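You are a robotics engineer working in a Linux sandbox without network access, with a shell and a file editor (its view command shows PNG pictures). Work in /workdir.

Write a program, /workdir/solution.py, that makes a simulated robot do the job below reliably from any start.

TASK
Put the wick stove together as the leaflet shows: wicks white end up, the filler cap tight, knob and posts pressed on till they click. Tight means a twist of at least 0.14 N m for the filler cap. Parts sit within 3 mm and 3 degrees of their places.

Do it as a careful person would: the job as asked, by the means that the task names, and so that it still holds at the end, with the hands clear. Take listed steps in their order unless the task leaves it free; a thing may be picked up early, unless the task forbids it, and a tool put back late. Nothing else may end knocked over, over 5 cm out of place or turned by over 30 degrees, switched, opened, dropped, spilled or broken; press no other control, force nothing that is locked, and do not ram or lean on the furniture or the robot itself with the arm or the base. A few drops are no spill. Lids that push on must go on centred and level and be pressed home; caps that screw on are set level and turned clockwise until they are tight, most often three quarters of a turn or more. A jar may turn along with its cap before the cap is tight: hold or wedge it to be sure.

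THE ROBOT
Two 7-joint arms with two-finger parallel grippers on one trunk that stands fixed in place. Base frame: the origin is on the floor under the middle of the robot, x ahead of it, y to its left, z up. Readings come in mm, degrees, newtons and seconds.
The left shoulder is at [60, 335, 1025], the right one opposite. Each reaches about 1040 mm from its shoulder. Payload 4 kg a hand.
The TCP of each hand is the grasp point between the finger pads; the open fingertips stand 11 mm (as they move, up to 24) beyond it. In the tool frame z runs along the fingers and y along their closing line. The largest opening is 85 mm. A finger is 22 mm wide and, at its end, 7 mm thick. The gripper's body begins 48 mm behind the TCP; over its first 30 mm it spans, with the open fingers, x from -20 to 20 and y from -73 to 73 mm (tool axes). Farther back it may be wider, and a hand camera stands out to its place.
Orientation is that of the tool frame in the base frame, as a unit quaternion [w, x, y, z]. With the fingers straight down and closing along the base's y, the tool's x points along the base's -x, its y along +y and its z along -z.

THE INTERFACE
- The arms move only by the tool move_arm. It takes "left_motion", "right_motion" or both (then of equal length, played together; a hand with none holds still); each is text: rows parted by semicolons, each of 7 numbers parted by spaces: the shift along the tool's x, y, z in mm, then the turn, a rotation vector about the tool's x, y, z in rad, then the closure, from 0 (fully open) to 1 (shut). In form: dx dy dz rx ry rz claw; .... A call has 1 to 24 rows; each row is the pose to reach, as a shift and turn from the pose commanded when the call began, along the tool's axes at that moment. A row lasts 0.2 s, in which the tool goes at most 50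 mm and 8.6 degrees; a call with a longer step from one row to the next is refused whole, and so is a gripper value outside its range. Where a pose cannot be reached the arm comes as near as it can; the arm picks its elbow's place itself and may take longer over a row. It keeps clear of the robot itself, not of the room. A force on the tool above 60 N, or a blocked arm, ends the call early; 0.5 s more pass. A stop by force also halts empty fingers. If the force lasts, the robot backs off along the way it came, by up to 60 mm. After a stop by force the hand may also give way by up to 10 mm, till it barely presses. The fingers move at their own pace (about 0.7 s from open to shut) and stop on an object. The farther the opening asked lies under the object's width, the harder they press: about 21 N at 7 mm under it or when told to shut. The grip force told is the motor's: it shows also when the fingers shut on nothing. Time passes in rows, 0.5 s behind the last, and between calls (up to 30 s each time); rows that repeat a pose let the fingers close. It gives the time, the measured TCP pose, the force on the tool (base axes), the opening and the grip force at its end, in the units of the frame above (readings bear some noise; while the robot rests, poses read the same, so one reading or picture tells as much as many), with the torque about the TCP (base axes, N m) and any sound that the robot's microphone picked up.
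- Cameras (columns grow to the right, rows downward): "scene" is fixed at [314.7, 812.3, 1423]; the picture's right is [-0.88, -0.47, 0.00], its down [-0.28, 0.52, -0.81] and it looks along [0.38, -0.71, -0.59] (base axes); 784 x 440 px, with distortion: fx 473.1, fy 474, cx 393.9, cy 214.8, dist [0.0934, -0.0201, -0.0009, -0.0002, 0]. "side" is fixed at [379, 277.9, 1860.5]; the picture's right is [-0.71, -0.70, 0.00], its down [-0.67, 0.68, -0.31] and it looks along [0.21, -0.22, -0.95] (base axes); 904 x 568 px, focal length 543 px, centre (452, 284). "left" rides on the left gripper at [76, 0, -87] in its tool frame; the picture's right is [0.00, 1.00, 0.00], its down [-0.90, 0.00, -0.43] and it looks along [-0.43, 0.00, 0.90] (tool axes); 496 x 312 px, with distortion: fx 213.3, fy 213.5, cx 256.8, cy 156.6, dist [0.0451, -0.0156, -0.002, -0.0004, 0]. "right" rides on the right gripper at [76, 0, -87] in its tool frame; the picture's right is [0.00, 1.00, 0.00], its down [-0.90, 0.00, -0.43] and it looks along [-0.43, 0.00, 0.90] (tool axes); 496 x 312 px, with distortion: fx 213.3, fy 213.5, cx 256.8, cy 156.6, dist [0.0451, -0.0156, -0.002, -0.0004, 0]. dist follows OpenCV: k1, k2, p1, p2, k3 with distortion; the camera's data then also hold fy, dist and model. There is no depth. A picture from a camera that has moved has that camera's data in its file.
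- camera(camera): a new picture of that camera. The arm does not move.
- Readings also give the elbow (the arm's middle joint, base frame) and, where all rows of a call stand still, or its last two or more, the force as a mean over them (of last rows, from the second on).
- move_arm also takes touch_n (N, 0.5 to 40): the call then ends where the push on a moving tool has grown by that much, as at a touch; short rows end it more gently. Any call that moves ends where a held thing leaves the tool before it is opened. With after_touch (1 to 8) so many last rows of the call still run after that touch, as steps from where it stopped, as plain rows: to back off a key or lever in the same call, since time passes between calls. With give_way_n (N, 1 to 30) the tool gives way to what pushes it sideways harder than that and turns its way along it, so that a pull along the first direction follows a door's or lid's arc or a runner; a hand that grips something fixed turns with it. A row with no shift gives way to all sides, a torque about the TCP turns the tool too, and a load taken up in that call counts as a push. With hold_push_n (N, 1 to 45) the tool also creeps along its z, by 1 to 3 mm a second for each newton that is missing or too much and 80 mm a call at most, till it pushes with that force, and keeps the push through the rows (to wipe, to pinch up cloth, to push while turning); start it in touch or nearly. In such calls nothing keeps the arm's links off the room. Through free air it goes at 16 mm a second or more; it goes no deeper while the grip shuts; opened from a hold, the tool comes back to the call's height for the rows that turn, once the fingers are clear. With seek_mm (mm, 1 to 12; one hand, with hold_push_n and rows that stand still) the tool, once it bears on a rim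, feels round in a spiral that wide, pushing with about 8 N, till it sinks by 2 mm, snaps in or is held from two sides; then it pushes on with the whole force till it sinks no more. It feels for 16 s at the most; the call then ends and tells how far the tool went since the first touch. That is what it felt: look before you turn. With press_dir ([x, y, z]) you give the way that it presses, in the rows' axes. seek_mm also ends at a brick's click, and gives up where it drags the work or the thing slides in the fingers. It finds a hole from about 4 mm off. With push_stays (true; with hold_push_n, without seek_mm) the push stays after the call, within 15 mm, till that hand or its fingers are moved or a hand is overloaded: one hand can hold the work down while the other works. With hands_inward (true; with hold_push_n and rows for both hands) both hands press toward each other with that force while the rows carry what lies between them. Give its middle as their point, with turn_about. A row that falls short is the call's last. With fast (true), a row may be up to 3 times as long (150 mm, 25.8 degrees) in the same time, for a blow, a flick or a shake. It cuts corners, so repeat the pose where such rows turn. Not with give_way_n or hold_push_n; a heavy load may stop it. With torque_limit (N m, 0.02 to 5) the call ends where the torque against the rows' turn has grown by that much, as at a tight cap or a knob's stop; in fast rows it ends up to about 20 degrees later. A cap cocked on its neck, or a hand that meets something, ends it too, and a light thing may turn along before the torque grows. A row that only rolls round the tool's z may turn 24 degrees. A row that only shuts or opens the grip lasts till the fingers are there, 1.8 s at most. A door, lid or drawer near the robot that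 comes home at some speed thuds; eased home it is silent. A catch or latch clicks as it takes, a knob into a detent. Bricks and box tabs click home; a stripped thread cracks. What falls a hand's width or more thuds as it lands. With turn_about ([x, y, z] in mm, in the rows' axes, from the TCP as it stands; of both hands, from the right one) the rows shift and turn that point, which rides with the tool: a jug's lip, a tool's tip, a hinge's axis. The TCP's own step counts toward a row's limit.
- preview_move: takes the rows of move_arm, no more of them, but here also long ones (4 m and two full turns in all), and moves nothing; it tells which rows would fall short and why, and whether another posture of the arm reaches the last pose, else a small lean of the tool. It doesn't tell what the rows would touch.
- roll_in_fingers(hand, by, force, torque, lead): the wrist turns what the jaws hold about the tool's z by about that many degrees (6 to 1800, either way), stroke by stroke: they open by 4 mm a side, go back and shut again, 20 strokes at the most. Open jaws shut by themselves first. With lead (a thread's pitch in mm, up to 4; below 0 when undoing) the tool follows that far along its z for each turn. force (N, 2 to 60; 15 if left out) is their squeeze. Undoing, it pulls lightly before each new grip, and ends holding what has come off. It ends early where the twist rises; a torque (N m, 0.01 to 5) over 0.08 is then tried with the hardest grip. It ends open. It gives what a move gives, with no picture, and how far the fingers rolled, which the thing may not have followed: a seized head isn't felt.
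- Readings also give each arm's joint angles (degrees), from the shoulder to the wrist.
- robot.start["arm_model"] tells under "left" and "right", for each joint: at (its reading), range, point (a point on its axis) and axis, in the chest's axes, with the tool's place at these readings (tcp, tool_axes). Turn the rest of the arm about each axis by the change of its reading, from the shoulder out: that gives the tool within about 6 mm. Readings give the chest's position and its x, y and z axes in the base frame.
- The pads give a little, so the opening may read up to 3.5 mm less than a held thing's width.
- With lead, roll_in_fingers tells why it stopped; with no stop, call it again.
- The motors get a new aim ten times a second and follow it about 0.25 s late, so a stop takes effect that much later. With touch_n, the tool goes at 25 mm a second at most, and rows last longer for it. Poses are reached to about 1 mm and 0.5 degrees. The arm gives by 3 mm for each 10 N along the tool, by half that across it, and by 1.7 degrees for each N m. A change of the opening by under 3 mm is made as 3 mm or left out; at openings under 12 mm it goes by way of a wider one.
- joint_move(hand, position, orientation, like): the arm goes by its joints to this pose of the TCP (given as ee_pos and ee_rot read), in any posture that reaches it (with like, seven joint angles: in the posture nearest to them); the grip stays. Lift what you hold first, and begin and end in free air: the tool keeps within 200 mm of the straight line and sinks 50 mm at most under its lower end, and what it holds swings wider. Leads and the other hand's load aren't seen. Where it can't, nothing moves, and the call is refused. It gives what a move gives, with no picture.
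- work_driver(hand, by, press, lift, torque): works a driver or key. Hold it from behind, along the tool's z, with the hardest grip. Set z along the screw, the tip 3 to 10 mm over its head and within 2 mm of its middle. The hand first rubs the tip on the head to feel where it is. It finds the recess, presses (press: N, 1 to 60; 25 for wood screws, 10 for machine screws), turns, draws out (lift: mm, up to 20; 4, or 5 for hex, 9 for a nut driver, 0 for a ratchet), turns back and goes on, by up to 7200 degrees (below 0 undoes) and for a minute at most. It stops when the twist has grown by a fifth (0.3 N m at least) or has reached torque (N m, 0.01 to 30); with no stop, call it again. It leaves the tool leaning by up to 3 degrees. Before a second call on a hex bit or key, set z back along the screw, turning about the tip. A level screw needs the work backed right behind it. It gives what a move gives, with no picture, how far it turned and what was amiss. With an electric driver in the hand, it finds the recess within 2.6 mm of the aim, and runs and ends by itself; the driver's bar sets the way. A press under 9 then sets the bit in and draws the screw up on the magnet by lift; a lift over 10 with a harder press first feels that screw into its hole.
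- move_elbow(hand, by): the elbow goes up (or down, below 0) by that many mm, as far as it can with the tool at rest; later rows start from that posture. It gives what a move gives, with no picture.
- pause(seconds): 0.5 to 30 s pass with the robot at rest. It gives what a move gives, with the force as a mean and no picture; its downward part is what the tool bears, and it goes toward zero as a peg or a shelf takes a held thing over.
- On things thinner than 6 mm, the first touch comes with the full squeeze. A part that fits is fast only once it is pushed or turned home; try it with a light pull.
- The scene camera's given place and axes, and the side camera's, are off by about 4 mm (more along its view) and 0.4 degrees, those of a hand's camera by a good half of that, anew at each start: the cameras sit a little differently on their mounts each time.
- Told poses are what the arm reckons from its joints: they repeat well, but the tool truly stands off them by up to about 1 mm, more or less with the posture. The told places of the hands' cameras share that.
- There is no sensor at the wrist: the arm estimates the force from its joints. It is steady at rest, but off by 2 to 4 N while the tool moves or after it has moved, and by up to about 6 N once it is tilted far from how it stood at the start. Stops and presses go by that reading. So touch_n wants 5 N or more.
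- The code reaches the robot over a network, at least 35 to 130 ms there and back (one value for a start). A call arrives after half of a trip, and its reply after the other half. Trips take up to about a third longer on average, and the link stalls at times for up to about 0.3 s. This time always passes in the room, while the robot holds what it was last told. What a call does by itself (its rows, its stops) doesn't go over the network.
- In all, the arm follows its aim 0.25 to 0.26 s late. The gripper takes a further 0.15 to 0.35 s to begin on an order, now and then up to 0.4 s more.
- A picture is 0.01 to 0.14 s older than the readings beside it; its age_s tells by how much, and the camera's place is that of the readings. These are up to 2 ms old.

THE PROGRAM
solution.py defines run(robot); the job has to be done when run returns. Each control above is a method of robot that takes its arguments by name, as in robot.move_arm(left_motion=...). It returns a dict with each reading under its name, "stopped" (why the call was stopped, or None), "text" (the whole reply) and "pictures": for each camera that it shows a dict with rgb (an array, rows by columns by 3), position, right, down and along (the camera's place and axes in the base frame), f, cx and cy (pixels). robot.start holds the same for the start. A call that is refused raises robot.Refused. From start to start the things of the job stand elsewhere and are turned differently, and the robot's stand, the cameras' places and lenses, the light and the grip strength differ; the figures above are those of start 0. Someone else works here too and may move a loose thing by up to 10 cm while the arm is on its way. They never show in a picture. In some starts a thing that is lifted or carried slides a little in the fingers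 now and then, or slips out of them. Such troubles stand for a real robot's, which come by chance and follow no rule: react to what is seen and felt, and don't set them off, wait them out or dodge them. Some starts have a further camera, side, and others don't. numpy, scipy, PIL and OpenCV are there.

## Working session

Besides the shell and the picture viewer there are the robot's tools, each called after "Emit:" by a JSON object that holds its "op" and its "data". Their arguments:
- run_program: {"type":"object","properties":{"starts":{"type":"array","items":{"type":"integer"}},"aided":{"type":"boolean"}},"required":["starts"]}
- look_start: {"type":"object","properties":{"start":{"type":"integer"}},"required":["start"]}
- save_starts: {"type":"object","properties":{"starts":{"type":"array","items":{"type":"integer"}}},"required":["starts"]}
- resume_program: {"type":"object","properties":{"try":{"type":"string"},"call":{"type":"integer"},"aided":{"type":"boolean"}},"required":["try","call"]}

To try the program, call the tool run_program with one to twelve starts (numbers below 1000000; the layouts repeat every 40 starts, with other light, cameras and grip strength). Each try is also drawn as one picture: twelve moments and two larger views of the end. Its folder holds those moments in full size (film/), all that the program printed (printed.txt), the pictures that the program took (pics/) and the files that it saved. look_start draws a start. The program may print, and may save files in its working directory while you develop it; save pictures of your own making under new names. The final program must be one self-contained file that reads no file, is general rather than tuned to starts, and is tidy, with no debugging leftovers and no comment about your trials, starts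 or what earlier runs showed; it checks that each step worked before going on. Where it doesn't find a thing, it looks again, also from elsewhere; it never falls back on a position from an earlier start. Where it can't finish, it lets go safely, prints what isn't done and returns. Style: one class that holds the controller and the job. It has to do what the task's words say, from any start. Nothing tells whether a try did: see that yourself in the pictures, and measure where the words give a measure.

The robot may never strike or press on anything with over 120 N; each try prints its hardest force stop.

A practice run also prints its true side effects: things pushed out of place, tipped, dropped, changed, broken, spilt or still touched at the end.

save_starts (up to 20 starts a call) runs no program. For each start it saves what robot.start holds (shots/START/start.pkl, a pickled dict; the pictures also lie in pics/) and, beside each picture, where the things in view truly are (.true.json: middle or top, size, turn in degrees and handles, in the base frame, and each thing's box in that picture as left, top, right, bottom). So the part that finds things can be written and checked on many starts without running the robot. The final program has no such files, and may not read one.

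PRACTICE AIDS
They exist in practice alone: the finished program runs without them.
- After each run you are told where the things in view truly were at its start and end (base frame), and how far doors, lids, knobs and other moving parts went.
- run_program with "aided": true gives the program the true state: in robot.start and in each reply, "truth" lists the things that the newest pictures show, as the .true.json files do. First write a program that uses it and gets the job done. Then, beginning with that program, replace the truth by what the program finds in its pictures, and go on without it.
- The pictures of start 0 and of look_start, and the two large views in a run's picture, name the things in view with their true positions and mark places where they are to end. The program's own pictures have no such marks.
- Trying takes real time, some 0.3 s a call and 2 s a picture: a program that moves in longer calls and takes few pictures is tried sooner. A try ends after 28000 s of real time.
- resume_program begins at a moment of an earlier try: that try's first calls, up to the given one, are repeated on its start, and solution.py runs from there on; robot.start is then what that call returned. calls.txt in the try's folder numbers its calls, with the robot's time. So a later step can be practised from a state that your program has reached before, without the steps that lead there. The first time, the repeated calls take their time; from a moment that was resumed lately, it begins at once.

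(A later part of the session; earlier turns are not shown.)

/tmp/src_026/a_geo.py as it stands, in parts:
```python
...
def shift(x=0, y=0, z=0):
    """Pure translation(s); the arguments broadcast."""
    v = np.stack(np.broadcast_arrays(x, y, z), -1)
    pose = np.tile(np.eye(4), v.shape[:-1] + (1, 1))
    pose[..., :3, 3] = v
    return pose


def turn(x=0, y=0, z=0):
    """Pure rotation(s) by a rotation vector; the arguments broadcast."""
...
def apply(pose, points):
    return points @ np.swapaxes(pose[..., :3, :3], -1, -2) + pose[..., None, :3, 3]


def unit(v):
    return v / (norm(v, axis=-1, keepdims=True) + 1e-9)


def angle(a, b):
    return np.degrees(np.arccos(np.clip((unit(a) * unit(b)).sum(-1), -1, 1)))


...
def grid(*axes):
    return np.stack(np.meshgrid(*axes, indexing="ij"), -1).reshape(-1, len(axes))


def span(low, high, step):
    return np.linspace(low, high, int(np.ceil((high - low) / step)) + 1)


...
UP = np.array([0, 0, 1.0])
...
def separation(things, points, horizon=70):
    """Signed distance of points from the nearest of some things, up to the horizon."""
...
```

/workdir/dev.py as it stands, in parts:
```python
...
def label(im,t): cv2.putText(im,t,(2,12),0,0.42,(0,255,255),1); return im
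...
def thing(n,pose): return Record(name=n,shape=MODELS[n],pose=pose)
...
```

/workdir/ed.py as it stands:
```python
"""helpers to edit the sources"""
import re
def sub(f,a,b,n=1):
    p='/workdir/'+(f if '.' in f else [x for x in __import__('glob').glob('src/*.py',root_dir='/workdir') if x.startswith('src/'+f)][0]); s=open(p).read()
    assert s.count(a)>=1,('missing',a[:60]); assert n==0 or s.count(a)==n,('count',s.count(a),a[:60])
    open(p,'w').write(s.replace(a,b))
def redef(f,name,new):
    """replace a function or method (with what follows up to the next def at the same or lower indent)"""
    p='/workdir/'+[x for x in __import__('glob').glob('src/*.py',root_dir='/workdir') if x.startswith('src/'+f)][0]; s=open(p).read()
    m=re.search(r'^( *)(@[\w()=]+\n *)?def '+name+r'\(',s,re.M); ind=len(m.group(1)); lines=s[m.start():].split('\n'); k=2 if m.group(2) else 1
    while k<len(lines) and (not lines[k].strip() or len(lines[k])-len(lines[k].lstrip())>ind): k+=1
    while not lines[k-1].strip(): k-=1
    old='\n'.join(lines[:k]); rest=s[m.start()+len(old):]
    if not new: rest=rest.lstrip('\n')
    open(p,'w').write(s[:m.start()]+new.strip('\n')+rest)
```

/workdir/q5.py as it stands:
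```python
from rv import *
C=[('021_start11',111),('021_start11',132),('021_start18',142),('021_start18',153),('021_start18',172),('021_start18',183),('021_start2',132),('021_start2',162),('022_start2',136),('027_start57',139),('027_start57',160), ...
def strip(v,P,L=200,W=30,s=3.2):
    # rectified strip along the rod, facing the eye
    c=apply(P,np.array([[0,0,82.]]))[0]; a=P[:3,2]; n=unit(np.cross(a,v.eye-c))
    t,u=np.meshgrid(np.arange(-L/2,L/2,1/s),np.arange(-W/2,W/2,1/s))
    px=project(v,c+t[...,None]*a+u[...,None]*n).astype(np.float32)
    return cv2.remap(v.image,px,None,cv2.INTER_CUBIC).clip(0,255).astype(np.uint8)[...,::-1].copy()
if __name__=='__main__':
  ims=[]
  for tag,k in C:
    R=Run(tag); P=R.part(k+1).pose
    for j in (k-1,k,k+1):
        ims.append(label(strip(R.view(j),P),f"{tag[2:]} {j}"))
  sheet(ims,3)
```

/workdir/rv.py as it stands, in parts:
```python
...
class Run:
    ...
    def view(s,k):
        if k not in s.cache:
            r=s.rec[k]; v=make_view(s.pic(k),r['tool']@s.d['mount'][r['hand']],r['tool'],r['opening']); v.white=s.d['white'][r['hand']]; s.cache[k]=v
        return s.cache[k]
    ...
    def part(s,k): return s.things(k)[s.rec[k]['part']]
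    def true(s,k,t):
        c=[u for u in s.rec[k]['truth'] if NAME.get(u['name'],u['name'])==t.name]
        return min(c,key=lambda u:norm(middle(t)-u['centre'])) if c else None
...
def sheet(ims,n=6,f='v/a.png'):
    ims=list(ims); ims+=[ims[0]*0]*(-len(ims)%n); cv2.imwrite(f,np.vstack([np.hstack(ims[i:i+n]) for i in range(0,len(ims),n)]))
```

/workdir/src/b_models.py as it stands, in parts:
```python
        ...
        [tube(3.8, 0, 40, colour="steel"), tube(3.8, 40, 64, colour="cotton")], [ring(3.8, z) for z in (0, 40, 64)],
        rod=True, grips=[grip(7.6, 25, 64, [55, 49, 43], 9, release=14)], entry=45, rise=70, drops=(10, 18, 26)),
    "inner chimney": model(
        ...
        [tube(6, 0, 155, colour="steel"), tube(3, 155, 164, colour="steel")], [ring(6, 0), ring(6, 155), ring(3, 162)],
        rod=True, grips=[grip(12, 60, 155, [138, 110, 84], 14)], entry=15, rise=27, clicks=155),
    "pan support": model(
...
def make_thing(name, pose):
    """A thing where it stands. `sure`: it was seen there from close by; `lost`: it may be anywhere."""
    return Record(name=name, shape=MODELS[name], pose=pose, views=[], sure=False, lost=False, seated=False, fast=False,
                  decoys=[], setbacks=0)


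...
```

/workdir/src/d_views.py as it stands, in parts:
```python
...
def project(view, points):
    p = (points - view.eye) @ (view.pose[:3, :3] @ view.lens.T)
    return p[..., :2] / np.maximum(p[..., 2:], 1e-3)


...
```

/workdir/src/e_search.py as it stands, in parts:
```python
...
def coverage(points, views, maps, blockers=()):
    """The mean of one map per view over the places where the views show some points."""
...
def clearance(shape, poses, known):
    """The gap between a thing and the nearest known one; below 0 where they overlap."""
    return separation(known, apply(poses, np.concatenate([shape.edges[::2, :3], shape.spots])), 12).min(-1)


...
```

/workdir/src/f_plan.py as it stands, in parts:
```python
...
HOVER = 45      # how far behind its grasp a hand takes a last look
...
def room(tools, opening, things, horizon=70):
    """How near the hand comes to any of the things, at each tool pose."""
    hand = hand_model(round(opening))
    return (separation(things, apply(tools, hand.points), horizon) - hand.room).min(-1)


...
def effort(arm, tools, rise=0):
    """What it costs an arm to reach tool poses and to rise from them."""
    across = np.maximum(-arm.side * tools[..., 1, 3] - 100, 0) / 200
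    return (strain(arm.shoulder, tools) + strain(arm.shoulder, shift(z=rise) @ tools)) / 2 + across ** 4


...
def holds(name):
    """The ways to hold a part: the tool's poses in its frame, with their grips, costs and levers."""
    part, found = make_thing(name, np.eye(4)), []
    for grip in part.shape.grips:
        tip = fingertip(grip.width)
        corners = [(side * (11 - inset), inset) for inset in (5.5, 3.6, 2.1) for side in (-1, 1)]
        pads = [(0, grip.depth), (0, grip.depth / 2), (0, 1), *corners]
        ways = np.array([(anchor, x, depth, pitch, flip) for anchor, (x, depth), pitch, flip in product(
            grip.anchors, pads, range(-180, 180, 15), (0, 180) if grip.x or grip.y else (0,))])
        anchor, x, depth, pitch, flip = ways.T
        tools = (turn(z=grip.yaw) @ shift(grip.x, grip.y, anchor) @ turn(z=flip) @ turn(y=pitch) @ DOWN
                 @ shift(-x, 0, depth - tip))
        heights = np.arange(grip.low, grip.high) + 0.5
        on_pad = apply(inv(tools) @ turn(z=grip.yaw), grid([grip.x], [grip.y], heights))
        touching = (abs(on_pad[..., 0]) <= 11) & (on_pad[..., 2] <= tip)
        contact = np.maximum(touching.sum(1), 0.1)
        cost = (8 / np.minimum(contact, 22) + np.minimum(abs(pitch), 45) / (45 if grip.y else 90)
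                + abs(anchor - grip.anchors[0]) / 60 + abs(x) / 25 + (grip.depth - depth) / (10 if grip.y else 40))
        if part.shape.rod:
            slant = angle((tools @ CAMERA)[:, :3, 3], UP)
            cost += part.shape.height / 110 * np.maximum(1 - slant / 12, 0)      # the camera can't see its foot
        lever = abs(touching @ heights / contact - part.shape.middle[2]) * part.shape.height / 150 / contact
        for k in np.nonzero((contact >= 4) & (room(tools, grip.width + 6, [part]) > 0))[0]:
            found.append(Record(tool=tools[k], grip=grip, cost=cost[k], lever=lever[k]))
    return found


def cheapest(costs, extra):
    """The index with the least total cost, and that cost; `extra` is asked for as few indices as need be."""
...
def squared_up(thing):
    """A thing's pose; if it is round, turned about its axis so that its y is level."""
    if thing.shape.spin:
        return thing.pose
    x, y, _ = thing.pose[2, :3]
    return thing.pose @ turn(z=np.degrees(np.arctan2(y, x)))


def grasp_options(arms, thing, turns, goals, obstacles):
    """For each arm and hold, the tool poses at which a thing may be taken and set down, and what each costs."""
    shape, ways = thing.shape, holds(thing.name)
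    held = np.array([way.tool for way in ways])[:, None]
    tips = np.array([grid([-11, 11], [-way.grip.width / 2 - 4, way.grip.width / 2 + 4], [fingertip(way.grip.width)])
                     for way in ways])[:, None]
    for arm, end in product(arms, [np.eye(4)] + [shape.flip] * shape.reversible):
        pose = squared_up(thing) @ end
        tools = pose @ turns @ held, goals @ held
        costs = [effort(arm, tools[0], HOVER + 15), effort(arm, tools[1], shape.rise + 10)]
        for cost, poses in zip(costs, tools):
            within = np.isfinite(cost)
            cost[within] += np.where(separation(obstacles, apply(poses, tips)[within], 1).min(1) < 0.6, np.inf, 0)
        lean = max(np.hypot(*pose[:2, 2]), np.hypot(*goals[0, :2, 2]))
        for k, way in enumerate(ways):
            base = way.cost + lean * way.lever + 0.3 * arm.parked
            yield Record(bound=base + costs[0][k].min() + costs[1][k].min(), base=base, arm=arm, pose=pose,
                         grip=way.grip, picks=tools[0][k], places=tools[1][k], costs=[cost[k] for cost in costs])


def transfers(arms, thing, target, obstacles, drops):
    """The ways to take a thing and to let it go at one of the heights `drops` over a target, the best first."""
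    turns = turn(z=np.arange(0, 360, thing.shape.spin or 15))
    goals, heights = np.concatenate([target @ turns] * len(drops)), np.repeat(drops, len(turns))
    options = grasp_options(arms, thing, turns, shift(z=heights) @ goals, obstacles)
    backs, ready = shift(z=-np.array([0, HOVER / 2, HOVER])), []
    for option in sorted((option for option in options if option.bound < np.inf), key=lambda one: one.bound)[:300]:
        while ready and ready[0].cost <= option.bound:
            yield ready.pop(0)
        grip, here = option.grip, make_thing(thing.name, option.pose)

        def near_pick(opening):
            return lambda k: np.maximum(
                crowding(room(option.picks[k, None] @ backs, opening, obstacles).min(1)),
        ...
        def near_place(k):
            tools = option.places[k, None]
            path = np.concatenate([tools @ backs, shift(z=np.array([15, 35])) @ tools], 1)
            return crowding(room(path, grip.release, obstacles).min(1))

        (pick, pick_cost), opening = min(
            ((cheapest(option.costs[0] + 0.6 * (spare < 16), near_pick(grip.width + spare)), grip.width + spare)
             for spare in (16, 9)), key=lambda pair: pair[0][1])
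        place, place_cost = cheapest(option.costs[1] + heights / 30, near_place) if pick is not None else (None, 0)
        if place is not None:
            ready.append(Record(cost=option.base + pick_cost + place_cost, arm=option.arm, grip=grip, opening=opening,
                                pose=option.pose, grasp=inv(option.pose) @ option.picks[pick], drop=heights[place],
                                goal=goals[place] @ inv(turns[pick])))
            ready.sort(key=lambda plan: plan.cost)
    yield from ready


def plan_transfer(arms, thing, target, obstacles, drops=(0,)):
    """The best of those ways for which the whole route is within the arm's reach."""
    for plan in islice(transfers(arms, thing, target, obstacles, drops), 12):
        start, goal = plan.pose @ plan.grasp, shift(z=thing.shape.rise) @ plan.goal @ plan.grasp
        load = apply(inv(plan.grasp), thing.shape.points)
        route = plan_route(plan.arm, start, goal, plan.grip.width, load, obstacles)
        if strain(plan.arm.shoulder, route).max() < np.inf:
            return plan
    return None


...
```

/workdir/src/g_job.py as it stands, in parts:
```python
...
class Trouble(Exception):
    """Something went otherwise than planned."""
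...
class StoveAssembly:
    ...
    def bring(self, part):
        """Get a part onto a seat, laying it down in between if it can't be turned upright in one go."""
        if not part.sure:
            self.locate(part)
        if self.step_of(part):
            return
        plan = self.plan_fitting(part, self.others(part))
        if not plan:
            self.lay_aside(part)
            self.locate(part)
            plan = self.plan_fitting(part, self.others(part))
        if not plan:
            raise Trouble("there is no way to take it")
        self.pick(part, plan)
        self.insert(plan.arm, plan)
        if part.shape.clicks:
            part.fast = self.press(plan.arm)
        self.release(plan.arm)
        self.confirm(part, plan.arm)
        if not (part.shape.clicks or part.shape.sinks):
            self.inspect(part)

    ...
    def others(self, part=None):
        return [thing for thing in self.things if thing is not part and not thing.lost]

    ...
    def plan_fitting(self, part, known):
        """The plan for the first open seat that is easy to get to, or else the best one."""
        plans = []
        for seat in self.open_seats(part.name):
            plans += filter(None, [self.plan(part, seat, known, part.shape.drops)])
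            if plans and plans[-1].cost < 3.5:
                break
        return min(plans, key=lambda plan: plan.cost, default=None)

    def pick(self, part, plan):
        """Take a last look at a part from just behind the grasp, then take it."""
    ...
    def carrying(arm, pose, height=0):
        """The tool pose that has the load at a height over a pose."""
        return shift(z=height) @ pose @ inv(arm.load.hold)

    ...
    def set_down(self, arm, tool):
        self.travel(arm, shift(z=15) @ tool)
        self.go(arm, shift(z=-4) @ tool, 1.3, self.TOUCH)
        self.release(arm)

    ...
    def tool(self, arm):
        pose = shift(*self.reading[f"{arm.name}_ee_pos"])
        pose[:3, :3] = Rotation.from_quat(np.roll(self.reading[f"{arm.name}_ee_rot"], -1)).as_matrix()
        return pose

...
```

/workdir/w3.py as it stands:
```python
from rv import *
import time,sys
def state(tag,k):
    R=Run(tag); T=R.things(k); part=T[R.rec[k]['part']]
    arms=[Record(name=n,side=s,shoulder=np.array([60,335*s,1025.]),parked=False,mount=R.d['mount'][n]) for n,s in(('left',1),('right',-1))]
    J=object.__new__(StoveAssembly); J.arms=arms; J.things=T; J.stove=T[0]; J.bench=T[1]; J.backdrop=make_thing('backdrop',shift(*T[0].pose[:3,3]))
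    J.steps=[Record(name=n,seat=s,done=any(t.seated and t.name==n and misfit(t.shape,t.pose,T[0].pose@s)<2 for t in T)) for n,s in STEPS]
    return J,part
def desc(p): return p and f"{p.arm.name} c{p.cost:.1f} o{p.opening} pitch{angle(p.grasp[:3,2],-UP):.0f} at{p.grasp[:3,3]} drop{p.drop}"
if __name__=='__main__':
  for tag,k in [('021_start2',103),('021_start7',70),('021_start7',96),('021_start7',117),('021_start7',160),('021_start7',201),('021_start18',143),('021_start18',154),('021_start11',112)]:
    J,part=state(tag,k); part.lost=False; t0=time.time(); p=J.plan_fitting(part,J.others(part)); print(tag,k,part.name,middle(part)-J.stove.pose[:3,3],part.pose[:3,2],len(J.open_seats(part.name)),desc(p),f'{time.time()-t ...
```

View /workdir/v/a.png

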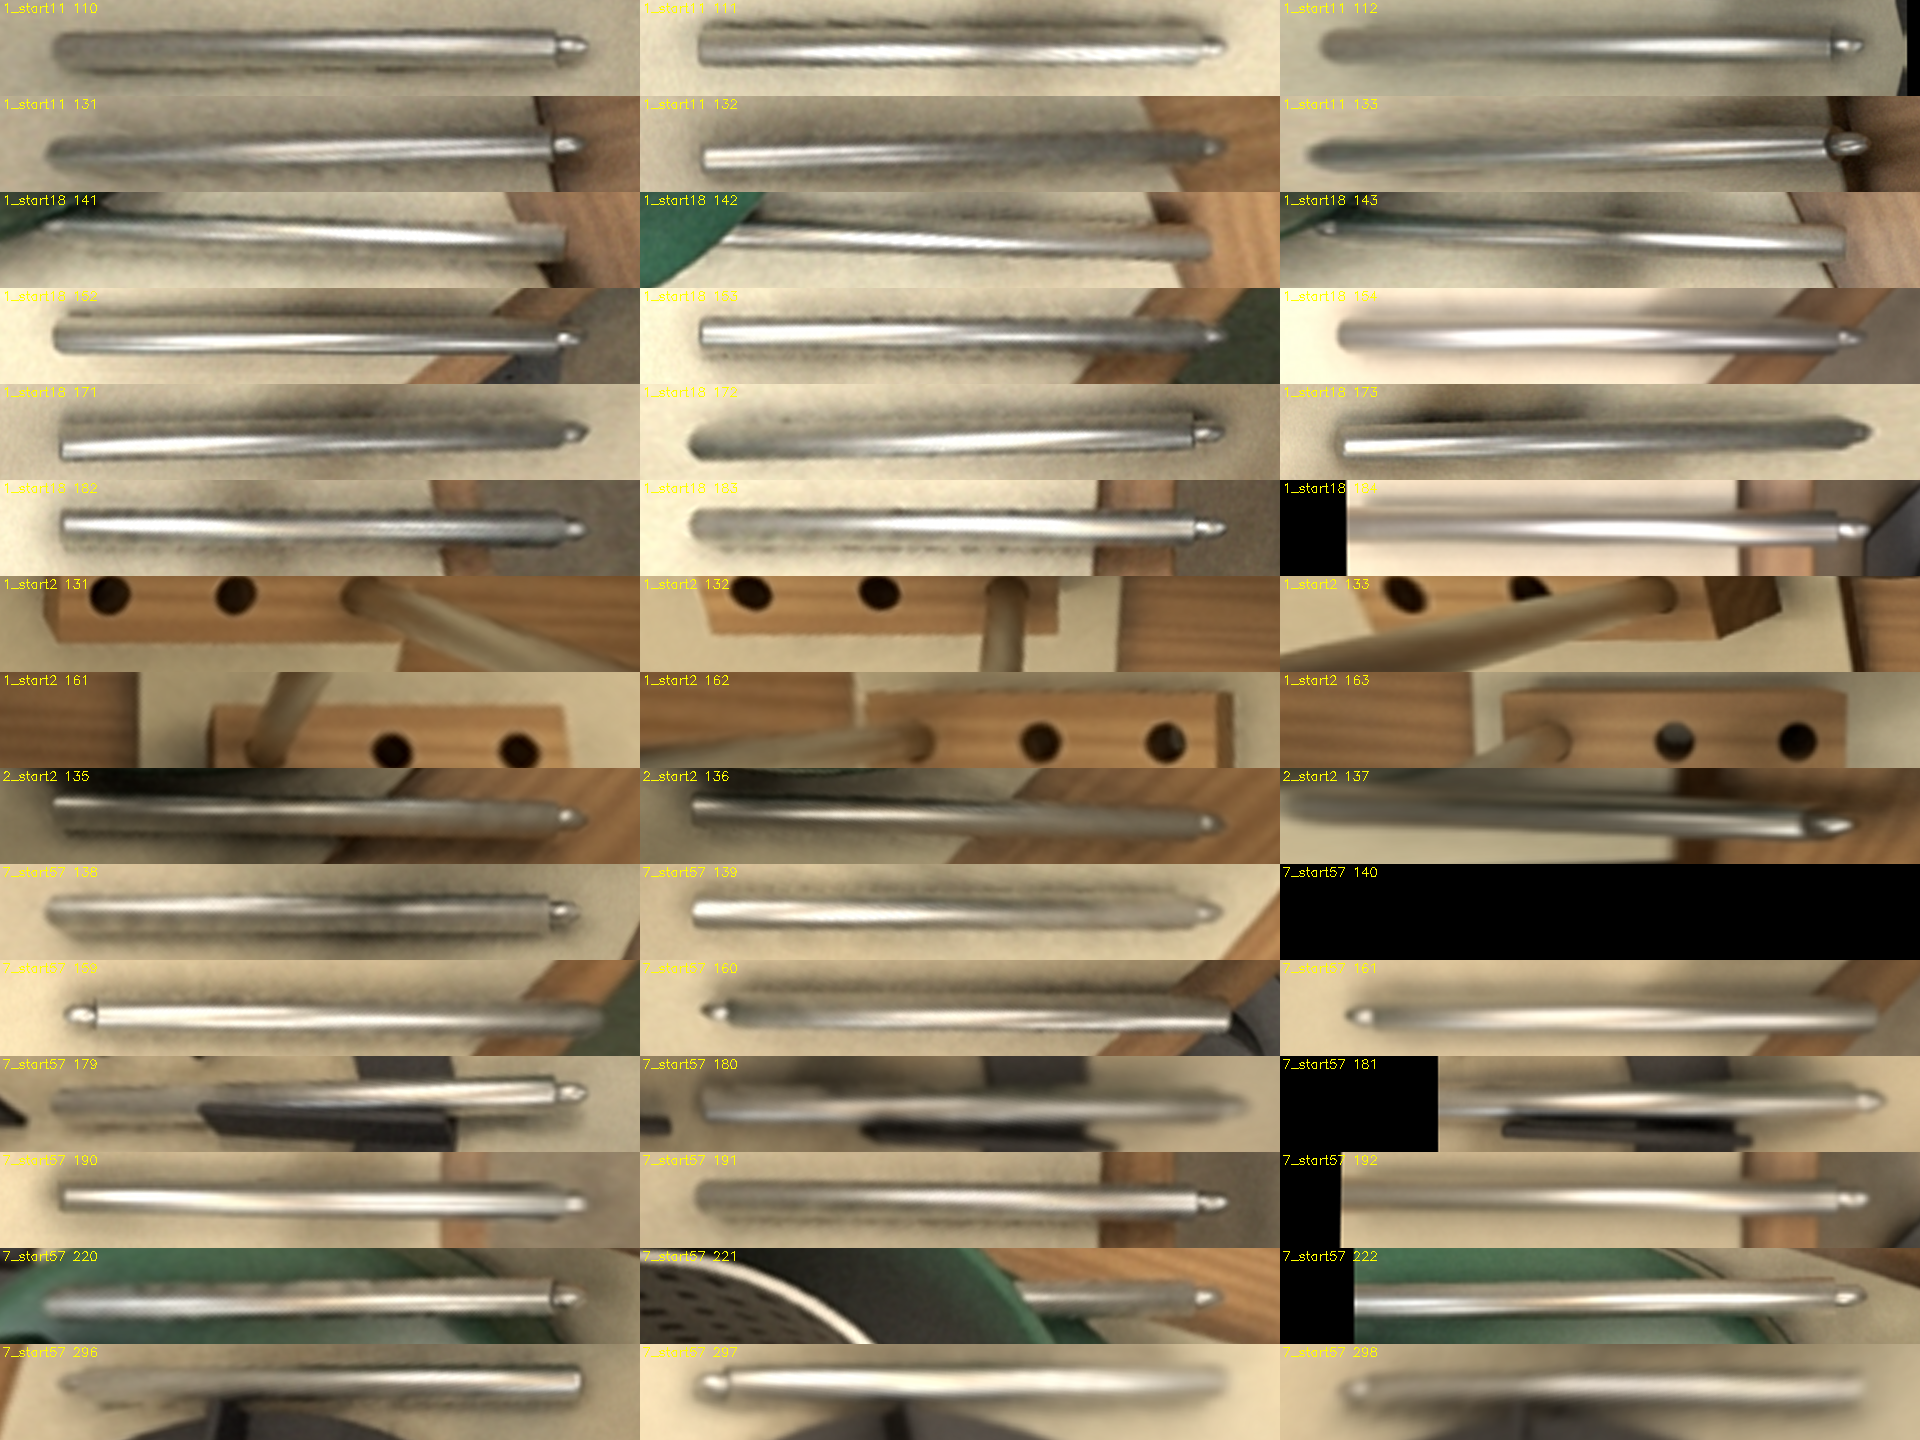

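```bash
cd /workdir && cat > q6.py <<'EOF'
from q5 import *
def glint_map(view,s=1.3):
    grey=view.tone.mean(2)
    xx,yy,xy=(ndimage.gaussian_filter(grey,s,o) for o in ((0,2),(2,0),(1,1)))
    return cv2.dilate(np.maximum(-(xx+yy)/2-np.hypot((xx-yy)/2,xy),0),np.ones((3,3),np.uint8))
WRONG={('021_start18',142),('027_start57',160),('027_start57',297)}
for tag,k in C+[('027_start57',k) for k in (149,307,317,327,337)]:
    if tag=='021_start2': continue
    R=Run(tag); 
    if k+1 not in R.rec: continue
    P=R.part(k+1).pose; V=[R.view(j) for j in (k-1,k)]
    out=f"{tag} {k} {'wrong' if (tag,k) in WRONG else ''}"
    for s in (1.0,1.4):
      M=[glint_map(v,s) for v in V]
      for z in (159,5):
        pts=apply(P,grid([0],[0],z+np.arange(-6,7)))[:,None]
        out+=f" | {coverage(pts,V,M).max():.2f}"
      out+='   '
    print(out)
EOF
python3 q6.py
```

```text
021_start11 111  | 2.38 | 0.36    | 1.12 | 0.13   
021_start11 132  | 3.20 | 0.18    | 1.45 | 0.04   
021_start18 142 wrong | 0.95 | 2.26    | 0.49 | 1.15   
021_start18 153  | 6.65 | 1.26    | 3.36 | 0.73   
021_start18 172  | 2.57 | 0.15    | 1.29 | 0.13   
021_start18 183  | 4.68 | 1.50    | 1.98 | 0.81   
022_start2 136  | 5.46 | 0.18    | 2.83 | 0.05   
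027_start57 139  | 2.99 | 1.64    | 1.46 | 0.87   
027_start57 160 wrong | 0.33 | 3.61    | 0.18 | 1.63   
027_start57 180  | 0.68 | 0.20    | 0.26 | 0.12   
027_start57 191  | 4.85 | 1.37    | 2.34 | 0.76   
027_start57 221  | 3.59 | 0.72    | 2.32 | 0.46   
027_start57 297 wrong | 0.35 | 0.08    | 0.32 | 0.00   
027_start57 149  | 1.96 | 0.15    | 1.02 | 0.01   
027_start57 307  | 0.92 | 0.29    | 0.49 | 0.22   
027_start57 317  | 1.27 | 0.08    | 0.89 | 0.02   
027_start57 327  | 1.00 | 0.20    | 0.51 | 0.02   
```

```bash
cd /workdir && cat > q6.py <<'EOF'
from q5 import *
def glint_map(view,s=1.3,d=3):
    grey=view.tone.mean(2)
    xx,yy,xy=(ndimage.gaussian_filter(grey,s,o) for o in ((0,2),(2,0),(1,1)))
    return cv2.dilate(np.maximum(-(xx+yy)/2-np.hypot((xx-yy)/2,xy),0),np.ones((d,d),np.uint8))
WRONG={('021_start18',142),('027_start57',160),('027_start57',297)}
ims=[]
for tag,k in C+[('027_start57',k) for k in (149,307,317,327,337)]:
    if tag=='021_start2': continue
    R=Run(tag); 
    if k+1 not in R.rec: continue
    P=R.part(k+1).pose; V=[R.view(j) for j in (k-1,k)]
    out=f"{tag} {k} {P[:3,2]} {'wrong' if (tag,k) in WRONG else ''}"
    for s,d in ((1.0,5),(1.0,9),(0.7,9)):
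      M=[glint_map(v,s,d) for v in V]
      for z in (159,5):
        pts=apply(P,grid([0],[0],z+np.arange(-4,5)))[:,None]
        out+=f" | {coverage(pts,V,M).max():.2f}"
      out+='   '
    print(out,[round(norm(v.eye-P[:3,3])) for v in V])
    if k>290 or k in(180,139): ims+=[label(strip(v,P),str(k)) for v in V]
sheet(ims,2)
EOF
python3 q6.py
```

```text
021_start11 111 [-0.98 -0.19  0.  ]  | 2.45 | 0.36    | 2.45 | 0.50    | 6.30 | 2.80    [280, 233]
021_start11 132 [-0.24 -0.97 -0.  ]  | 3.50 | 1.12    | 3.50 | 1.96    | 8.10 | 4.68    [284, 218]
021_start18 142 [ 0.9  -0.44 -0.  ] wrong | 0.96 | 2.26    | 0.96 | 3.01    | 2.84 | 6.89    [281, 245]
021_start18 153 [-0.71 -0.71 -0.  ]  | 6.65 | 1.42    | 6.65 | 1.54    | 13.35 | 5.57    [236, 207]
021_start18 172 [-0.73 -0.68 -0.  ]  | 3.34 | 0.27    | 3.34 | 1.21    | 8.58 | 4.24    [200, 263]
021_start18 183 [-1. -0. -0.]  | 4.68 | 1.78    | 4.68 | 1.80    | 10.25 | 4.56    [216, 274]
022_start2 136 [ 0.72  0.69 -0.02]  | 5.46 | 0.93    | 5.46 | 3.04    | 10.22 | 6.70    [226, 213]
027_start57 139 [0.9  0.44 0.  ]  | 2.99 | 1.75    | 2.99 | 1.75    | 6.50 | 4.59    [259, 218]
027_start57 160 [-0.7  -0.71 -0.  ] wrong | 0.42 | 3.64    | 3.31 | 3.86    | 6.07 | 8.38    [203, 252]
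027_start57 180 [-0.85 -0.53 -0.  ]  | 1.37 | 0.32    | 2.08 | 0.74    | 4.46 | 2.65    [267, 207]
027_start57 191 [-1.   -0.01 -0.  ]  | 4.85 | 1.38    | 4.85 | 1.52    | 9.21 | 3.76    [214, 270]
027_start57 221 [ 0.3  -0.96 -0.  ]  | 3.59 | 1.05    | 4.29 | 1.09    | 8.43 | 3.72    [290, 252]
027_start57 297 [-1.    0.08  0.  ] wrong | 1.53 | 0.65    | 1.91 | 1.00    | 4.82 | 3.17    [286, 212]
027_start57 149 [0.88 0.47 0.  ]  | 2.25 | 0.21    | 2.28 | 1.76    | 5.72 | 4.96    [261, 204]
027_start57 307 [-1.    0.08  0.  ]  | 1.60 | 1.17    | 1.60 | 1.32    | 5.05 | 3.61    [285, 240]
027_start57 317 [-1.    0.07  0.  ]  | 1.52 | 0.87    | 1.59 | 0.94    | 4.58 | 2.93    [285, 216]
027_start57 327 [-1.    0.08 -0.  ]  | 1.60 | 0.90    | 1.69 | 1.08    | 4.28 | 3.87    [285, 227]
```

View /workdir/v/a.png

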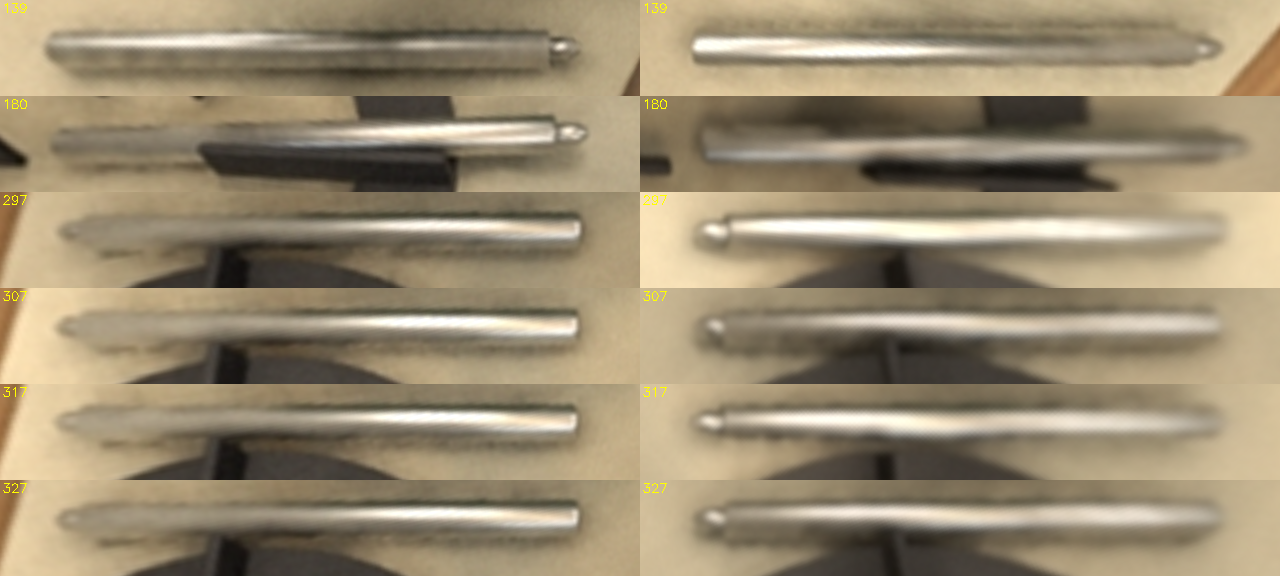

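```bash
cd /workdir && cat > q6.py <<'EOF'
from q5 import *
def glint(P,V,d=2):
    tot=0
    for v in V:
        g=cv2.dilate(v.image.mean(2),np.ones((1,1),np.uint8))
        c=apply(P,np.array([[0,0,159.]]))[0]; a=P[:3,2]; n=unit(np.cross(a,v.eye-c))
        t,u=np.meshgrid(np.arange(-14,12,1.),np.arange(-4,4.1,1.))
        S=np.log(cv2.remap(v.image.mean(2),project(v,c+t[...,None]*a+u[...,None]*n).astype(np.float32),None,cv2.INTER_LINEAR)+30)
        best=0
        for r in range(9):
            p=S[r]
            for i in range(9,20):
                side=max(S[max(r-3,0):r+1,i].min(),S[r:r+4,i].min())
                best=max(best,min(p[i]-p[i-6:i].min(),p[i]-p[i:i+6].min()))
        tot+=best
    return tot
for tag,k in C+[('027_start57',k) for k in (149,307,317,327,337)]:
    if tag=='021_start2': continue
    R=Run(tag); 
    if k+1 not in R.rec: continue
    t=R.part(k+1); P=t.pose; V=[R.view(j) for j in (k-1,k)]
    u=R.true(k,t); ok=np.cos(np.radians(u['yaw']+90)-np.arctan2(P[1,2],P[0,2]))
    if ok<0: P=P@t.shape.flip
    print(f"{tag} {k} {ok:.2f}", [f"{glint(P,[v]):.2f}/{glint(P@t.shape.flip,[v]):.2f}" for v in V])
EOF
python3 q6.py; grep -h "press False" runs/02[3-7]*/log.txt | wc -l;  grep -c "press False" runs/02[3-7]*/log.txt | grep -v ":0"
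```

```text
021_start11 111 1.00 ['0.33/0.04', '0.11/0.04']
021_start11 132 -0.19 ['0.04/0.64', '0.05/0.30']
021_start18 142 -1.00 ['0.17/0.07', '0.16/0.07']
021_start18 153 1.00 ['0.81/0.02', '0.48/0.04']
021_start18 172 0.41 ['0.45/0.05', '0.69/0.04']
021_start18 183 -0.32 ['0.07/0.35', '0.05/0.28']
022_start2 136 1.00 ['0.52/0.11', '0.34/0.37']
027_start57 139 1.00 ['0.38/0.09', '0.19/0.06']
027_start57 160 -1.00 ['0.52/0.06', '0.66/0.04']
027_start57 180 0.01 ['0.38/0.03', '0.01/0.12']
027_start57 191 0.54 ['0.21/0.03', '0.33/0.03']
027_start57 221 -0.96 ['0.05/0.57', '0.16/0.51']
027_start57 297 -1.00 ['0.04/0.10', '0.34/0.00']
027_start57 149 1.00 ['0.40/0.03', '0.07/0.18']
027_start57 307 -1.00 ['0.02/0.07', '0.32/0.01']
027_start57 317 -1.00 ['0.02/0.05', '0.29/0.01']
027_start57 327 -1.00 ['0.07/0.07', '0.34/0.01']
6
runs/026_start54/log.txt:1
runs/027_start57/log.txt:5
```

```bash
cd /workdir && grep -B6 -A8 "press False" runs/026_start54/log.txt; grep -B3 -A12 "sits askew" runs/027_start104/log.txt; grep -B8 -A8 "024_start74" /dev/null; sed -n '/slipped/,$p' runs/024_start74/log.txt | head -20
```

```text
45/14  locate knob [-236.6 -279.6    2.7] T30 {'ev': 0, 's': 0.66} err[ 0.6 -0.2 -0. ] T30/39 cpu7
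45/14  plan_fitting knob right c1.8 w26/42 pitch45 at[ 8.7  2.3 25.8] drop0
52/15  pick ev0.43 moved[ 0.3  0.  -0.2] w25.5 f33.2 err[ 0.8 -0.1 -0.4] T31/39
56/16    sight hold[0.6 0.  0.3]r[-0.   0.6  0. ] err[ 0.1  0.2 -0.9] T1/8
59/17   register [ 1.  -1.   0.6]r[ 0.  0. -0.] err[ 0.5 -0.2 -1.4] T0/7
61/17    tap True z91.2 F[1.7, 0.0, 2.7]
62/17  press False F[-1.2, 0.1, 4.4]
65/18  confirm ev0.48 misfit0.50 err[-0.1  0.5 -0.4] T0/0
71/18    ! ['heard: snap']
71/18   press True F[0.2, 0.0, 1.7]
74/18  press_from_above done
92/22  locate filler cap [-210.8  391.4    8.9] T4 {'ev': 0.48, 's': 0.35} err[-0.5 -0.   0.6] T4/0 cpu7
92/22  plan_fitting filler cap left c1.2 w30/46 pitch15 at[ 0.6  0.2 27.7] drop0
99/23  pick ev0.2 moved[ 0.1  0.1 -0.1] w29.7 f32.4 err[-0.4  0.1  0.6] T4/0
103/24    sight hold[0.5 0.  1.1]r[ 0.  -0.7  0. ] err[-0.2  0.5 -0.3] T1/4
410/91   register [ 0.2 -1.3 -0.6]r[ 0.  -0.   0.2] err[ 0.7 -0.3  0.7] T0/1
412/91    tap True z106.3 F[-1.4, 1.3, 1.9]
415/92  confirm ev0.24 misfit0.33 err[0.1 1.  2.7] T1/0
421/94 TROUBLE bring>inspect it sits askew {'ev': 0.24, 's': 0.42}
427/96  locate inner chimney [  0.8  -1.9 146.3] T1 {'ev': 0.24, 's': 0.41} err[ 0.9 -1.7 -0.8] T1/0
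427/96  plan_fitting inner chimney left c0.5 w58/74 pitch0 at[ 0.  -0.  76.3] drop0
433/97  pick ev0.26 moved[-0.5  0.3 -0. ] w57.3 f44.2 err[ 0.6 -1.5 -0.8] T1/0
437/98    sight hold[-0.5 -0.1 -0.3]r[0.  0.4 0. ] err[ 0.5 -0.1 -0.5] T0/1
440/99   register [ 0.1 -1.3 -0.7]r[ 0.  -0.   0.2] err[ 0.6  0.  -1.2] T0/1
442/99    tap True z104.3 F[-0.4, 0.3, 1.0]
445/100  confirm ev0.29 misfit0.52 err[0.4 0.8 0.6] T0/0
451/102  inspect {'ev': 0.29, 's': 0.4} misfit0.96 err[ 1.  -1.6 -0.8] T1/0
460/104  locate flame spreader [-171.8 -417.5   13. ] T0 {'ev': 0.29, 's': 0.41} err[ 0.2 -0.2  1.9] T0/0
460/104  plan_fitting flame spreader right c1.5 w12/28 pitch30 at[ 0.  10.1 36. ] drop0
468/105  pick ev0.24 moved[ 0.  -0.  -0.9] w14.1 f44.6 err[ 0.1 -0.2  0.8] T1/0
472/106    sight hold[ 0.3 -0.   0.7]r[ 0.   0.2 -0. ] err[-0.1 -0.4  1.3] T1/1
578/132 TROUBLE bring>insert>travel it slipped out of the fingers {'ev': 0.21, 's': 0.29}
578/132   find_in_holes False {'ev': 0.21, 's': 0.29}
602/142  locate post [  15.4 -145.3   45.7] T60 {'ev': 0.21, 's': 0.59} err[ -30.5 -223.4  -99.9] T60/0 cpu70
602/142  plan_fitting post right c3.9 w12/28 pitch60 at[14.9 -0.  92.6] drop0
609/143  pick ev0.47 moved[ 0.5 -0.2 -2.1] w11.6 f23.5 err[ -30.8 -223.7 -101. ] T60/0
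614/144    sight hold[ 0.7  0.1 -0.5]r[-0.   0.5  0.1] err[  15.5 -145.2   26.9] T1/0
617/145   register [-0.5 -1.   0.2]r[-0.  -0.  -0.2] err[  -0.2 -154.9   21.3] T0/0
619/145    tap True z63.8 F[0.6, 1.8, 0.2]
620/145    ! ['heard: snap']
620/145  press True F[-2.0, 0.0, 16.6]
624/146  confirm ev0.47 misfit0.13 err[   0.4 -154.7   -0.8] T0/0
630/148  locate pan support [ 34.6 300.4   9.3] T0 {'ev': 0.47, 's': 0.46} err[-0.2  0.4 -0.2] T0/0
630/148  plan_fitting pan support left c0.7 w3.6/19.6 pitch0 at[-19.5 -33.8  30.6] drop0
635/149  pick ev0.36 moved[0.1 0.3 1.5] w4.1 f19.9 err[-0.1  0.7  1.3] T0/0
639/150    sight hold[-1.1  0.   0.3]r[ 0. -0.  0.] err[-0.3  1.2  1.1] T0/0
642/151   register [-0.6  0.2  0.1]r[ 0.  -0.   0.1] err[-0.6  0.9  1.7] T0/0
644/151    tap True z218.1 F[0.4, 1.8, 1.2]
647/152  confirm ev0.32 misfit0.34 err[-0.3  0.6  1.2] T0/0
651/154  inspect {'ev': 0.32, 's': 0.46} misfit0.11 err[-0.6  0.7  1.3] T0/0 cpu7
653/154 END t1454.2 real1252 cpu305 mem342
```

```bash
cd /workdir && cat > q2.py <<'EOF'
from ed import *
redef('f_','grasp_options','''
def grasp_options(arms, thing, turns, goals, tolls, obstacles):
    """For each arm and hold, the tool poses at which a thing may be taken and set down, and what each costs."""
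    shape, ways = thing.shape, holds(thing.name)
    held, corners = (np.array(column)[:, None] for column in zip(*((way.tool, way.corners) for way in ways)))
    for arm, end in product(arms, [np.eye(4)] + [shape.flip] * shape.reversible):
        pose = squared_up(thing) @ end
        tools = pose @ turns @ held, goals @ held
        costs = [effort(arm, tools[0], HOVER + 15), effort(arm, tools[1], shape.rise + 10) + tolls]
        for cost, poses in zip(costs, tools):
            k, spin = np.nonzero(np.isfinite(cost))
            gaps = separation(obstacles, apply(poses[k, spin], corners[k, 0]), 1).min(1)
            cost[k, spin] += np.where(gaps < 0.6, np.inf, 0)
        lean = max(np.hypot(*pose[:2, 2]), np.hypot(*goals[:, :2, 2].T).max())
        for k, way in enumerate(ways):
            base = way.cost + lean * way.lever + 0.3 * arm.parked
            yield Record(bound=base + costs[0][k].min() + costs[1][k].min(), base=base, arm=arm, pose=pose,
                         grip=way.grip, picks=tools[0][k], places=tools[1][k], costs=[cost[k] for cost in costs])
''')
sub('f_','''        for k in np.nonzero((contact >= 4) & (room(tools, grip.width + 6, [part]) > 0))[0]:
            found.append(Record(tool=tools[k], grip=grip, cost=cost[k], lever=lever[k]))
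''','''        corners = np.concatenate([grid([-11, 11], np.array([-1, 1]) * (grip.width / 2 + out), [tip - back])
                                  for out, back in ((4, 0), (16, 6), (35, 38))])
        for k in np.nonzero((contact >= 4) & (room(tools, grip.width + 6, [part]) > 0))[0]:
            found.append(Record(tool=tools[k], grip=grip, cost=cost[k], lever=lever[k], corners=corners))
''')
sub('f_','''        corners = [(side * (11 - inset), inset) for inset in (5.5, 3.6, 2.1) for side in (-1, 1)]
        pads = [(0, grip.depth), (0, grip.depth / 2), (0, 1), *corners]
''','''        pads = [(0, grip.depth), (0, grip.depth / 2), (0, 1)]
        pads += [(side * (11 - inset), inset) for inset in (5.5, 3.6, 2.1) for side in (-1, 1)]
''')
sub('f_','''the tool's poses in its frame, with their grips, costs and levers."""''','''the tool's poses in its frame, their grips, costs, levers and fingers' corners."""''')
sub('f_','''def transfers(arms, thing, target, obstacles, drops):
    """The ways to take a thing and to let it go at one of the heights `drops` over a target, the best first."""
    turns = turn(z=np.arange(0, 360, thing.shape.spin or 15))
    goals, heights = np.concatenate([target @ turns] * len(drops)), np.repeat(drops, len(turns))
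    options = grasp_options(arms, thing, turns, shift(z=heights) @ goals, obstacles)
''','''def transfers(arms, thing, targets, tolls, drops, obstacles):
    """The ways to take a thing and to let it go at one of the heights `drops` over a target, the best first.

    Each target costs its toll.
    """
    turns = turn(z=np.arange(0, 360, thing.shape.spin or 15))
    which, heights, spins = grid(range(len(targets)), drops, range(len(turns))).T
    goals, tolls = np.array(targets)[which] @ turns[spins], np.array(tolls)[which] + heights / 30
    options = grasp_options(arms, thing, turns, shift(z=heights) @ goals, tolls, obstacles)
''')
sub('f_','cheapest(option.costs[1] + heights / 30, near_place)','cheapest(option.costs[1], near_place)')
sub('f_','''def plan_transfer(arms, thing, target, obstacles, drops=(0,)):''','''def plan_transfer(arms, thing, targets, tolls, drops, obstacles):''')
sub('f_','islice(transfers(arms, thing, target, obstacles, drops), 12)','islice(transfers(arms, thing, targets, tolls, drops, obstacles), 12)')
redef('g_','plan','''
    def plan(self, part, targets, tolls, drops, known):
        """A plan that keeps well off the back of the table or, failing that, one that doesn't."""
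        return (plan_transfer(self.arms, part, targets, tolls, drops, known + [self.backdrop])
                or plan_transfer(self.arms, part, targets, tolls, drops, known))
''')
sub('g_','self.plan(part, seat, known, part.shape.drops)','self.plan(part, [seat], [0], part.shape.drops, known)')
redef('g_','lay_aside','''
    def plan_aside(self, part):
        """The plan to set a part down on a free spot, if possible so that it can go to its seat from there."""
        shape, known, plans = part.shape, self.others(part), []
        crowd = [thing for thing in known if thing is not self.bench]
        spots = self.stove.pose[:3, 3] + grid(span(-165, 60, 20), span(-390, 390, 20), [0])
        merits = separation(crowd, spots + 15 * UP, shape.radius + 70) - norm(spots[:, :2] - [560, 0], axis=1) / 20
        turns = np.array([*turn(z=np.arange(0, 360, 45)) @ turn(y=90)] + [np.eye(4)] * (not shape.rod))
        rests = shift(z=-apply(turns, shape.points - shape.middle)[..., 2].min(1)) @ turns @ shift(*-shape.middle)
        while merits.max() > shape.radius / 2 and not any(plan.cost < self.DETOUR for plan in plans):
            spot = spots[merits.argmax()]
            merits[norm(spots - spot, axis=1) < 170] = 0
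            targets = shift(*spot) @ rests
            onward = [self.plan_fitting(make_thing(part.name, pose), known) for pose in targets]
            tolls = np.where(clearance(shape, targets, crowd) < 10, np.inf,
                             [plan.cost if plan else self.DETOUR for plan in onward])
            plans += filter(None, [self.plan(part, targets, tolls, [0], known)])
        return min(plans, key=lambda plan: plan.cost, default=None)

    def lay_aside(self, part):
        plan = self.plan_aside(part)
        if not plan:
            raise Trouble("there is no way to take it")
        self.pick(part, plan)
        self.set_down(plan.arm, self.carrying(plan.arm, plan.goal))
''')
sub('g_','''    TAPS = ''','''    DETOUR = 18         # what it costs a plan that a part has to be set down once more
    TAPS = ''')
sub('b_','''        rod=True, grips=[grip(12, 60, 155, [138, 110, 84], 14)], entry=15, rise=27, clicks=155),''',
'''        rod=True, grips=[grip(12, 60, 155, [138, 110, 84, 149], 14), grip(12, 0, 60, [8], 14)],
        entry=15, rise=27, clicks=155),''')
sub('b_','''        rod=True, grips=[grip(7.6, 25, 64, [55, 49, 43], 9, release=14)], entry=45, rise=70, drops=(10, 18, 26)),''',
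'''        rod=True, grips=[grip(7.6, 25, 64, [55, 49, 43], 9, release=14), grip(7.6, 0, 25, [8], 9, release=14)],
        entry=45, rise=70, drops=(10, 18, 26)),''')
EOF
python3 q2.py; cat > q4.py <<'EOF'
from w3 import *
for tag,k in (('027_start102',28),('027_start57',140),('027_start57',298),('027_start57',161),('027_start57',129),('027_start57',39),('027_start57',81)):
    J,part=state(tag,k); part.lost=False
    t0=time.time(); p=J.plan_fitting(part,J.others(part)); print(tag,k,part.name,desc(p),f'{time.time()-t0:.0f}s',flush=True)
    if not p:
        t0=time.time(); p=J.plan_aside(part); print('   aside',desc(p),p and (p.goal[:3,3]-J.stove.pose[:3,3],p.goal[:3,2]),f'{time.time()-t0:.0f}s',flush=True)
import resource; print(resource.getrusage(0).ru_maxrss>>10)
EOF
python3 q4.py
```

```text
027_start102 28 knob None 0s
   aside None None 99s
027_start57 140 post None 1s
   aside right c11.1 o28 pitch90 at[23.19  0.    8.  ] drop0 (array([-247., -190.,    6.]), array([1., 0., 0.])) 63s
027_start57 298 post None 0s
   aside left c12.4 o21 pitch90 at[22.4  6.   8. ] drop0 (array([ -83., -190.,    6.]), array([-1.,  0.,  0.])) 37s
027_start57 161 post left c5.5 o28 pitch60 at[21.53  0.   87.89] drop0 6s
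027_start57 129 post right c1.0 o28 pitch15 at[  4.45   0.   154.6 ] drop0 0s
027_start57 39 wick right c1.2 o23.6 pitch15 at[ 3.79  1.02 69.64] drop10 2s
027_start57 81 wick left c1.4 o23.6 pitch15 at[ 2.77  2.77 69.64] drop18 1s
254
```

```bash
cd /workdir && cat > q7.py <<'EOF'
from w3 import *
J,part=state('027_start102',28); part.lost=False
shape,known=part.shape,J.others(part)
ways=holds('knob'); turns = turn(z=np.arange(0, 360, 15)); backs=shift(z=-np.array([0, HOVER / 2, HOVER]))
for name,P,K in (('here',part.pose,known),('here, bench only',part.pose,known[1:2]),('board',shift(0,150,12)@part.pose,known[1:2])):
  t=make_thing('knob',P)
  opts=list(grasp_options(J.arms[1:],t,turns,P[None],0,K))
  for o,w in zip(opts,ways):
    ok=np.isfinite(o.costs[0]); pitch=round(angle(w.tool[:3,2],-UP))
    if ok.any() and pitch<150:
        r=room(o.picks[ok][:,None]@backs,35,K).min(1)
        print(name,pitch,w.tool[:3,3],round(w.cost,2),'room',r.round(0),'tool dirs',np.round(np.degrees(np.arctan2(o.picks[ok][:,1,2],o.picks[ok][:,0,2]))))
EOF
python3 q7.py
```

```text
here 120 [13.73  0.   -7.47] 1.5 room [-25. -25. -25. -25. -25. -25. -25. -25. -44. -41. -51. -41.] tool dirs [  94.   79.   64.   49.   34.   19.  -56.  -71.  -86. -101. -116. -131.]
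here 135 [  9.     0.   -10.46] 1.45 room [-30.   3.   3.   3.   3.   3.   3.   3.   3. -12.  -9. -17. -45. -42. -34. -39.] tool dirs [-146.  109.   94.   79.   64.   49.   34.   19.    4.  -41.  -56.  -71.  -86. -101. -116. -131.]
here 120 [14.28  0.   -9.52] 1.71 room [-23. -23. -23. -23. -23. -23. -23. -23. -44. -41. -51. -40.] tool dirs [  94.   79.   64.   49.   34.   19.  -56.  -71.  -86. -101. -116. -131.]
here 135 [  9.     0.   -12.58] 1.65 room [-29.   6.   6.   6.   6.   6.   6.   6.   6. -10.  -9. -17. -45. -42. -33. -37.] tool dirs [-146.  109.   94.   79.   64.   49.   34.   19.    4.  -41.  -56.  -71.  -86. -101. -116. -131.]
here, bench only 120 [13.73  0.   -7.47] 1.5 room [-25. -25. -25. -25. -25. -25. -25. -25. -25. -25. -25. -25.] tool dirs [  94.   79.   64.   49.   34.   19.  -56.  -71.  -86. -101. -116. -131.]
here, bench only 135 [  9.     0.   -10.46] 1.45 room [-1.  3.  3.  3.  3.  3.  3.  3.  3. -1. -1. -1. -1. -1. -1. -1.] tool dirs [-146.  109.   94.   79.   64.   49.   34.   19.    4.  -41.  -56.  -71.  -86. -101. -116. -131.]
here, bench only 120 [14.28  0.   -9.52] 1.71 room [-23. -23. -23. -23. -23. -23. -23. -23. -23. -23. -23. -23.] tool dirs [  94.   79.   64.   49.   34.   19.  -56.  -71.  -86. -101. -116. -131.]
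here, bench only 135 [  9.     0.   -12.58] 1.65 room [2. 6. 6. 6. 6. 6. 6. 6. 6. 2. 2. 2. 2. 2. 2. 2.] tool dirs [-146.  109.   94.   79.   64.   49.   34.   19.    4.  -41.  -56.  -71.  -86. -101. -116. -131.]
board 120 [13.73  0.   -7.47] 1.5 room [-13. -13. -13. -13. -13. -13. -13. -13. -13. -13. -13.] tool dirs [ 109.   94.   79.   64.   49.  -41.  -56.  -71.  -86. -101. -116.]
board 135 [  9.     0.   -10.46] 1.45 room [3. 3. 3. 3. 3. 3. 3. 3. 3. 3. 3. 3. 3. 3. 3. 3.] tool dirs [-146.  139.  124.  109.   94.   79.   64.   49.   34.  -41.  -56.  -71.  -86. -101. -116. -131.]
board 120 [14.28  0.   -9.52] 1.71 room [-11. -11. -11. -11. -11. -11. -11. -11. -11. -11. -11.] tool dirs [ 109.   94.   79.   64.   49.  -41.  -56.  -71.  -86. -101. -116.]
board 135 [  9.     0.   -12.58] 1.65 room [6. 6. 6. 6. 6. 6. 6. 6. 6. 6. 6. 6. 6. 6. 6. 6.] tool dirs [-146.  139.  124.  109.   94.   79.   64.   49.   34.  -41.  -56.  -71.  -86. -101. -116. -131.]
```

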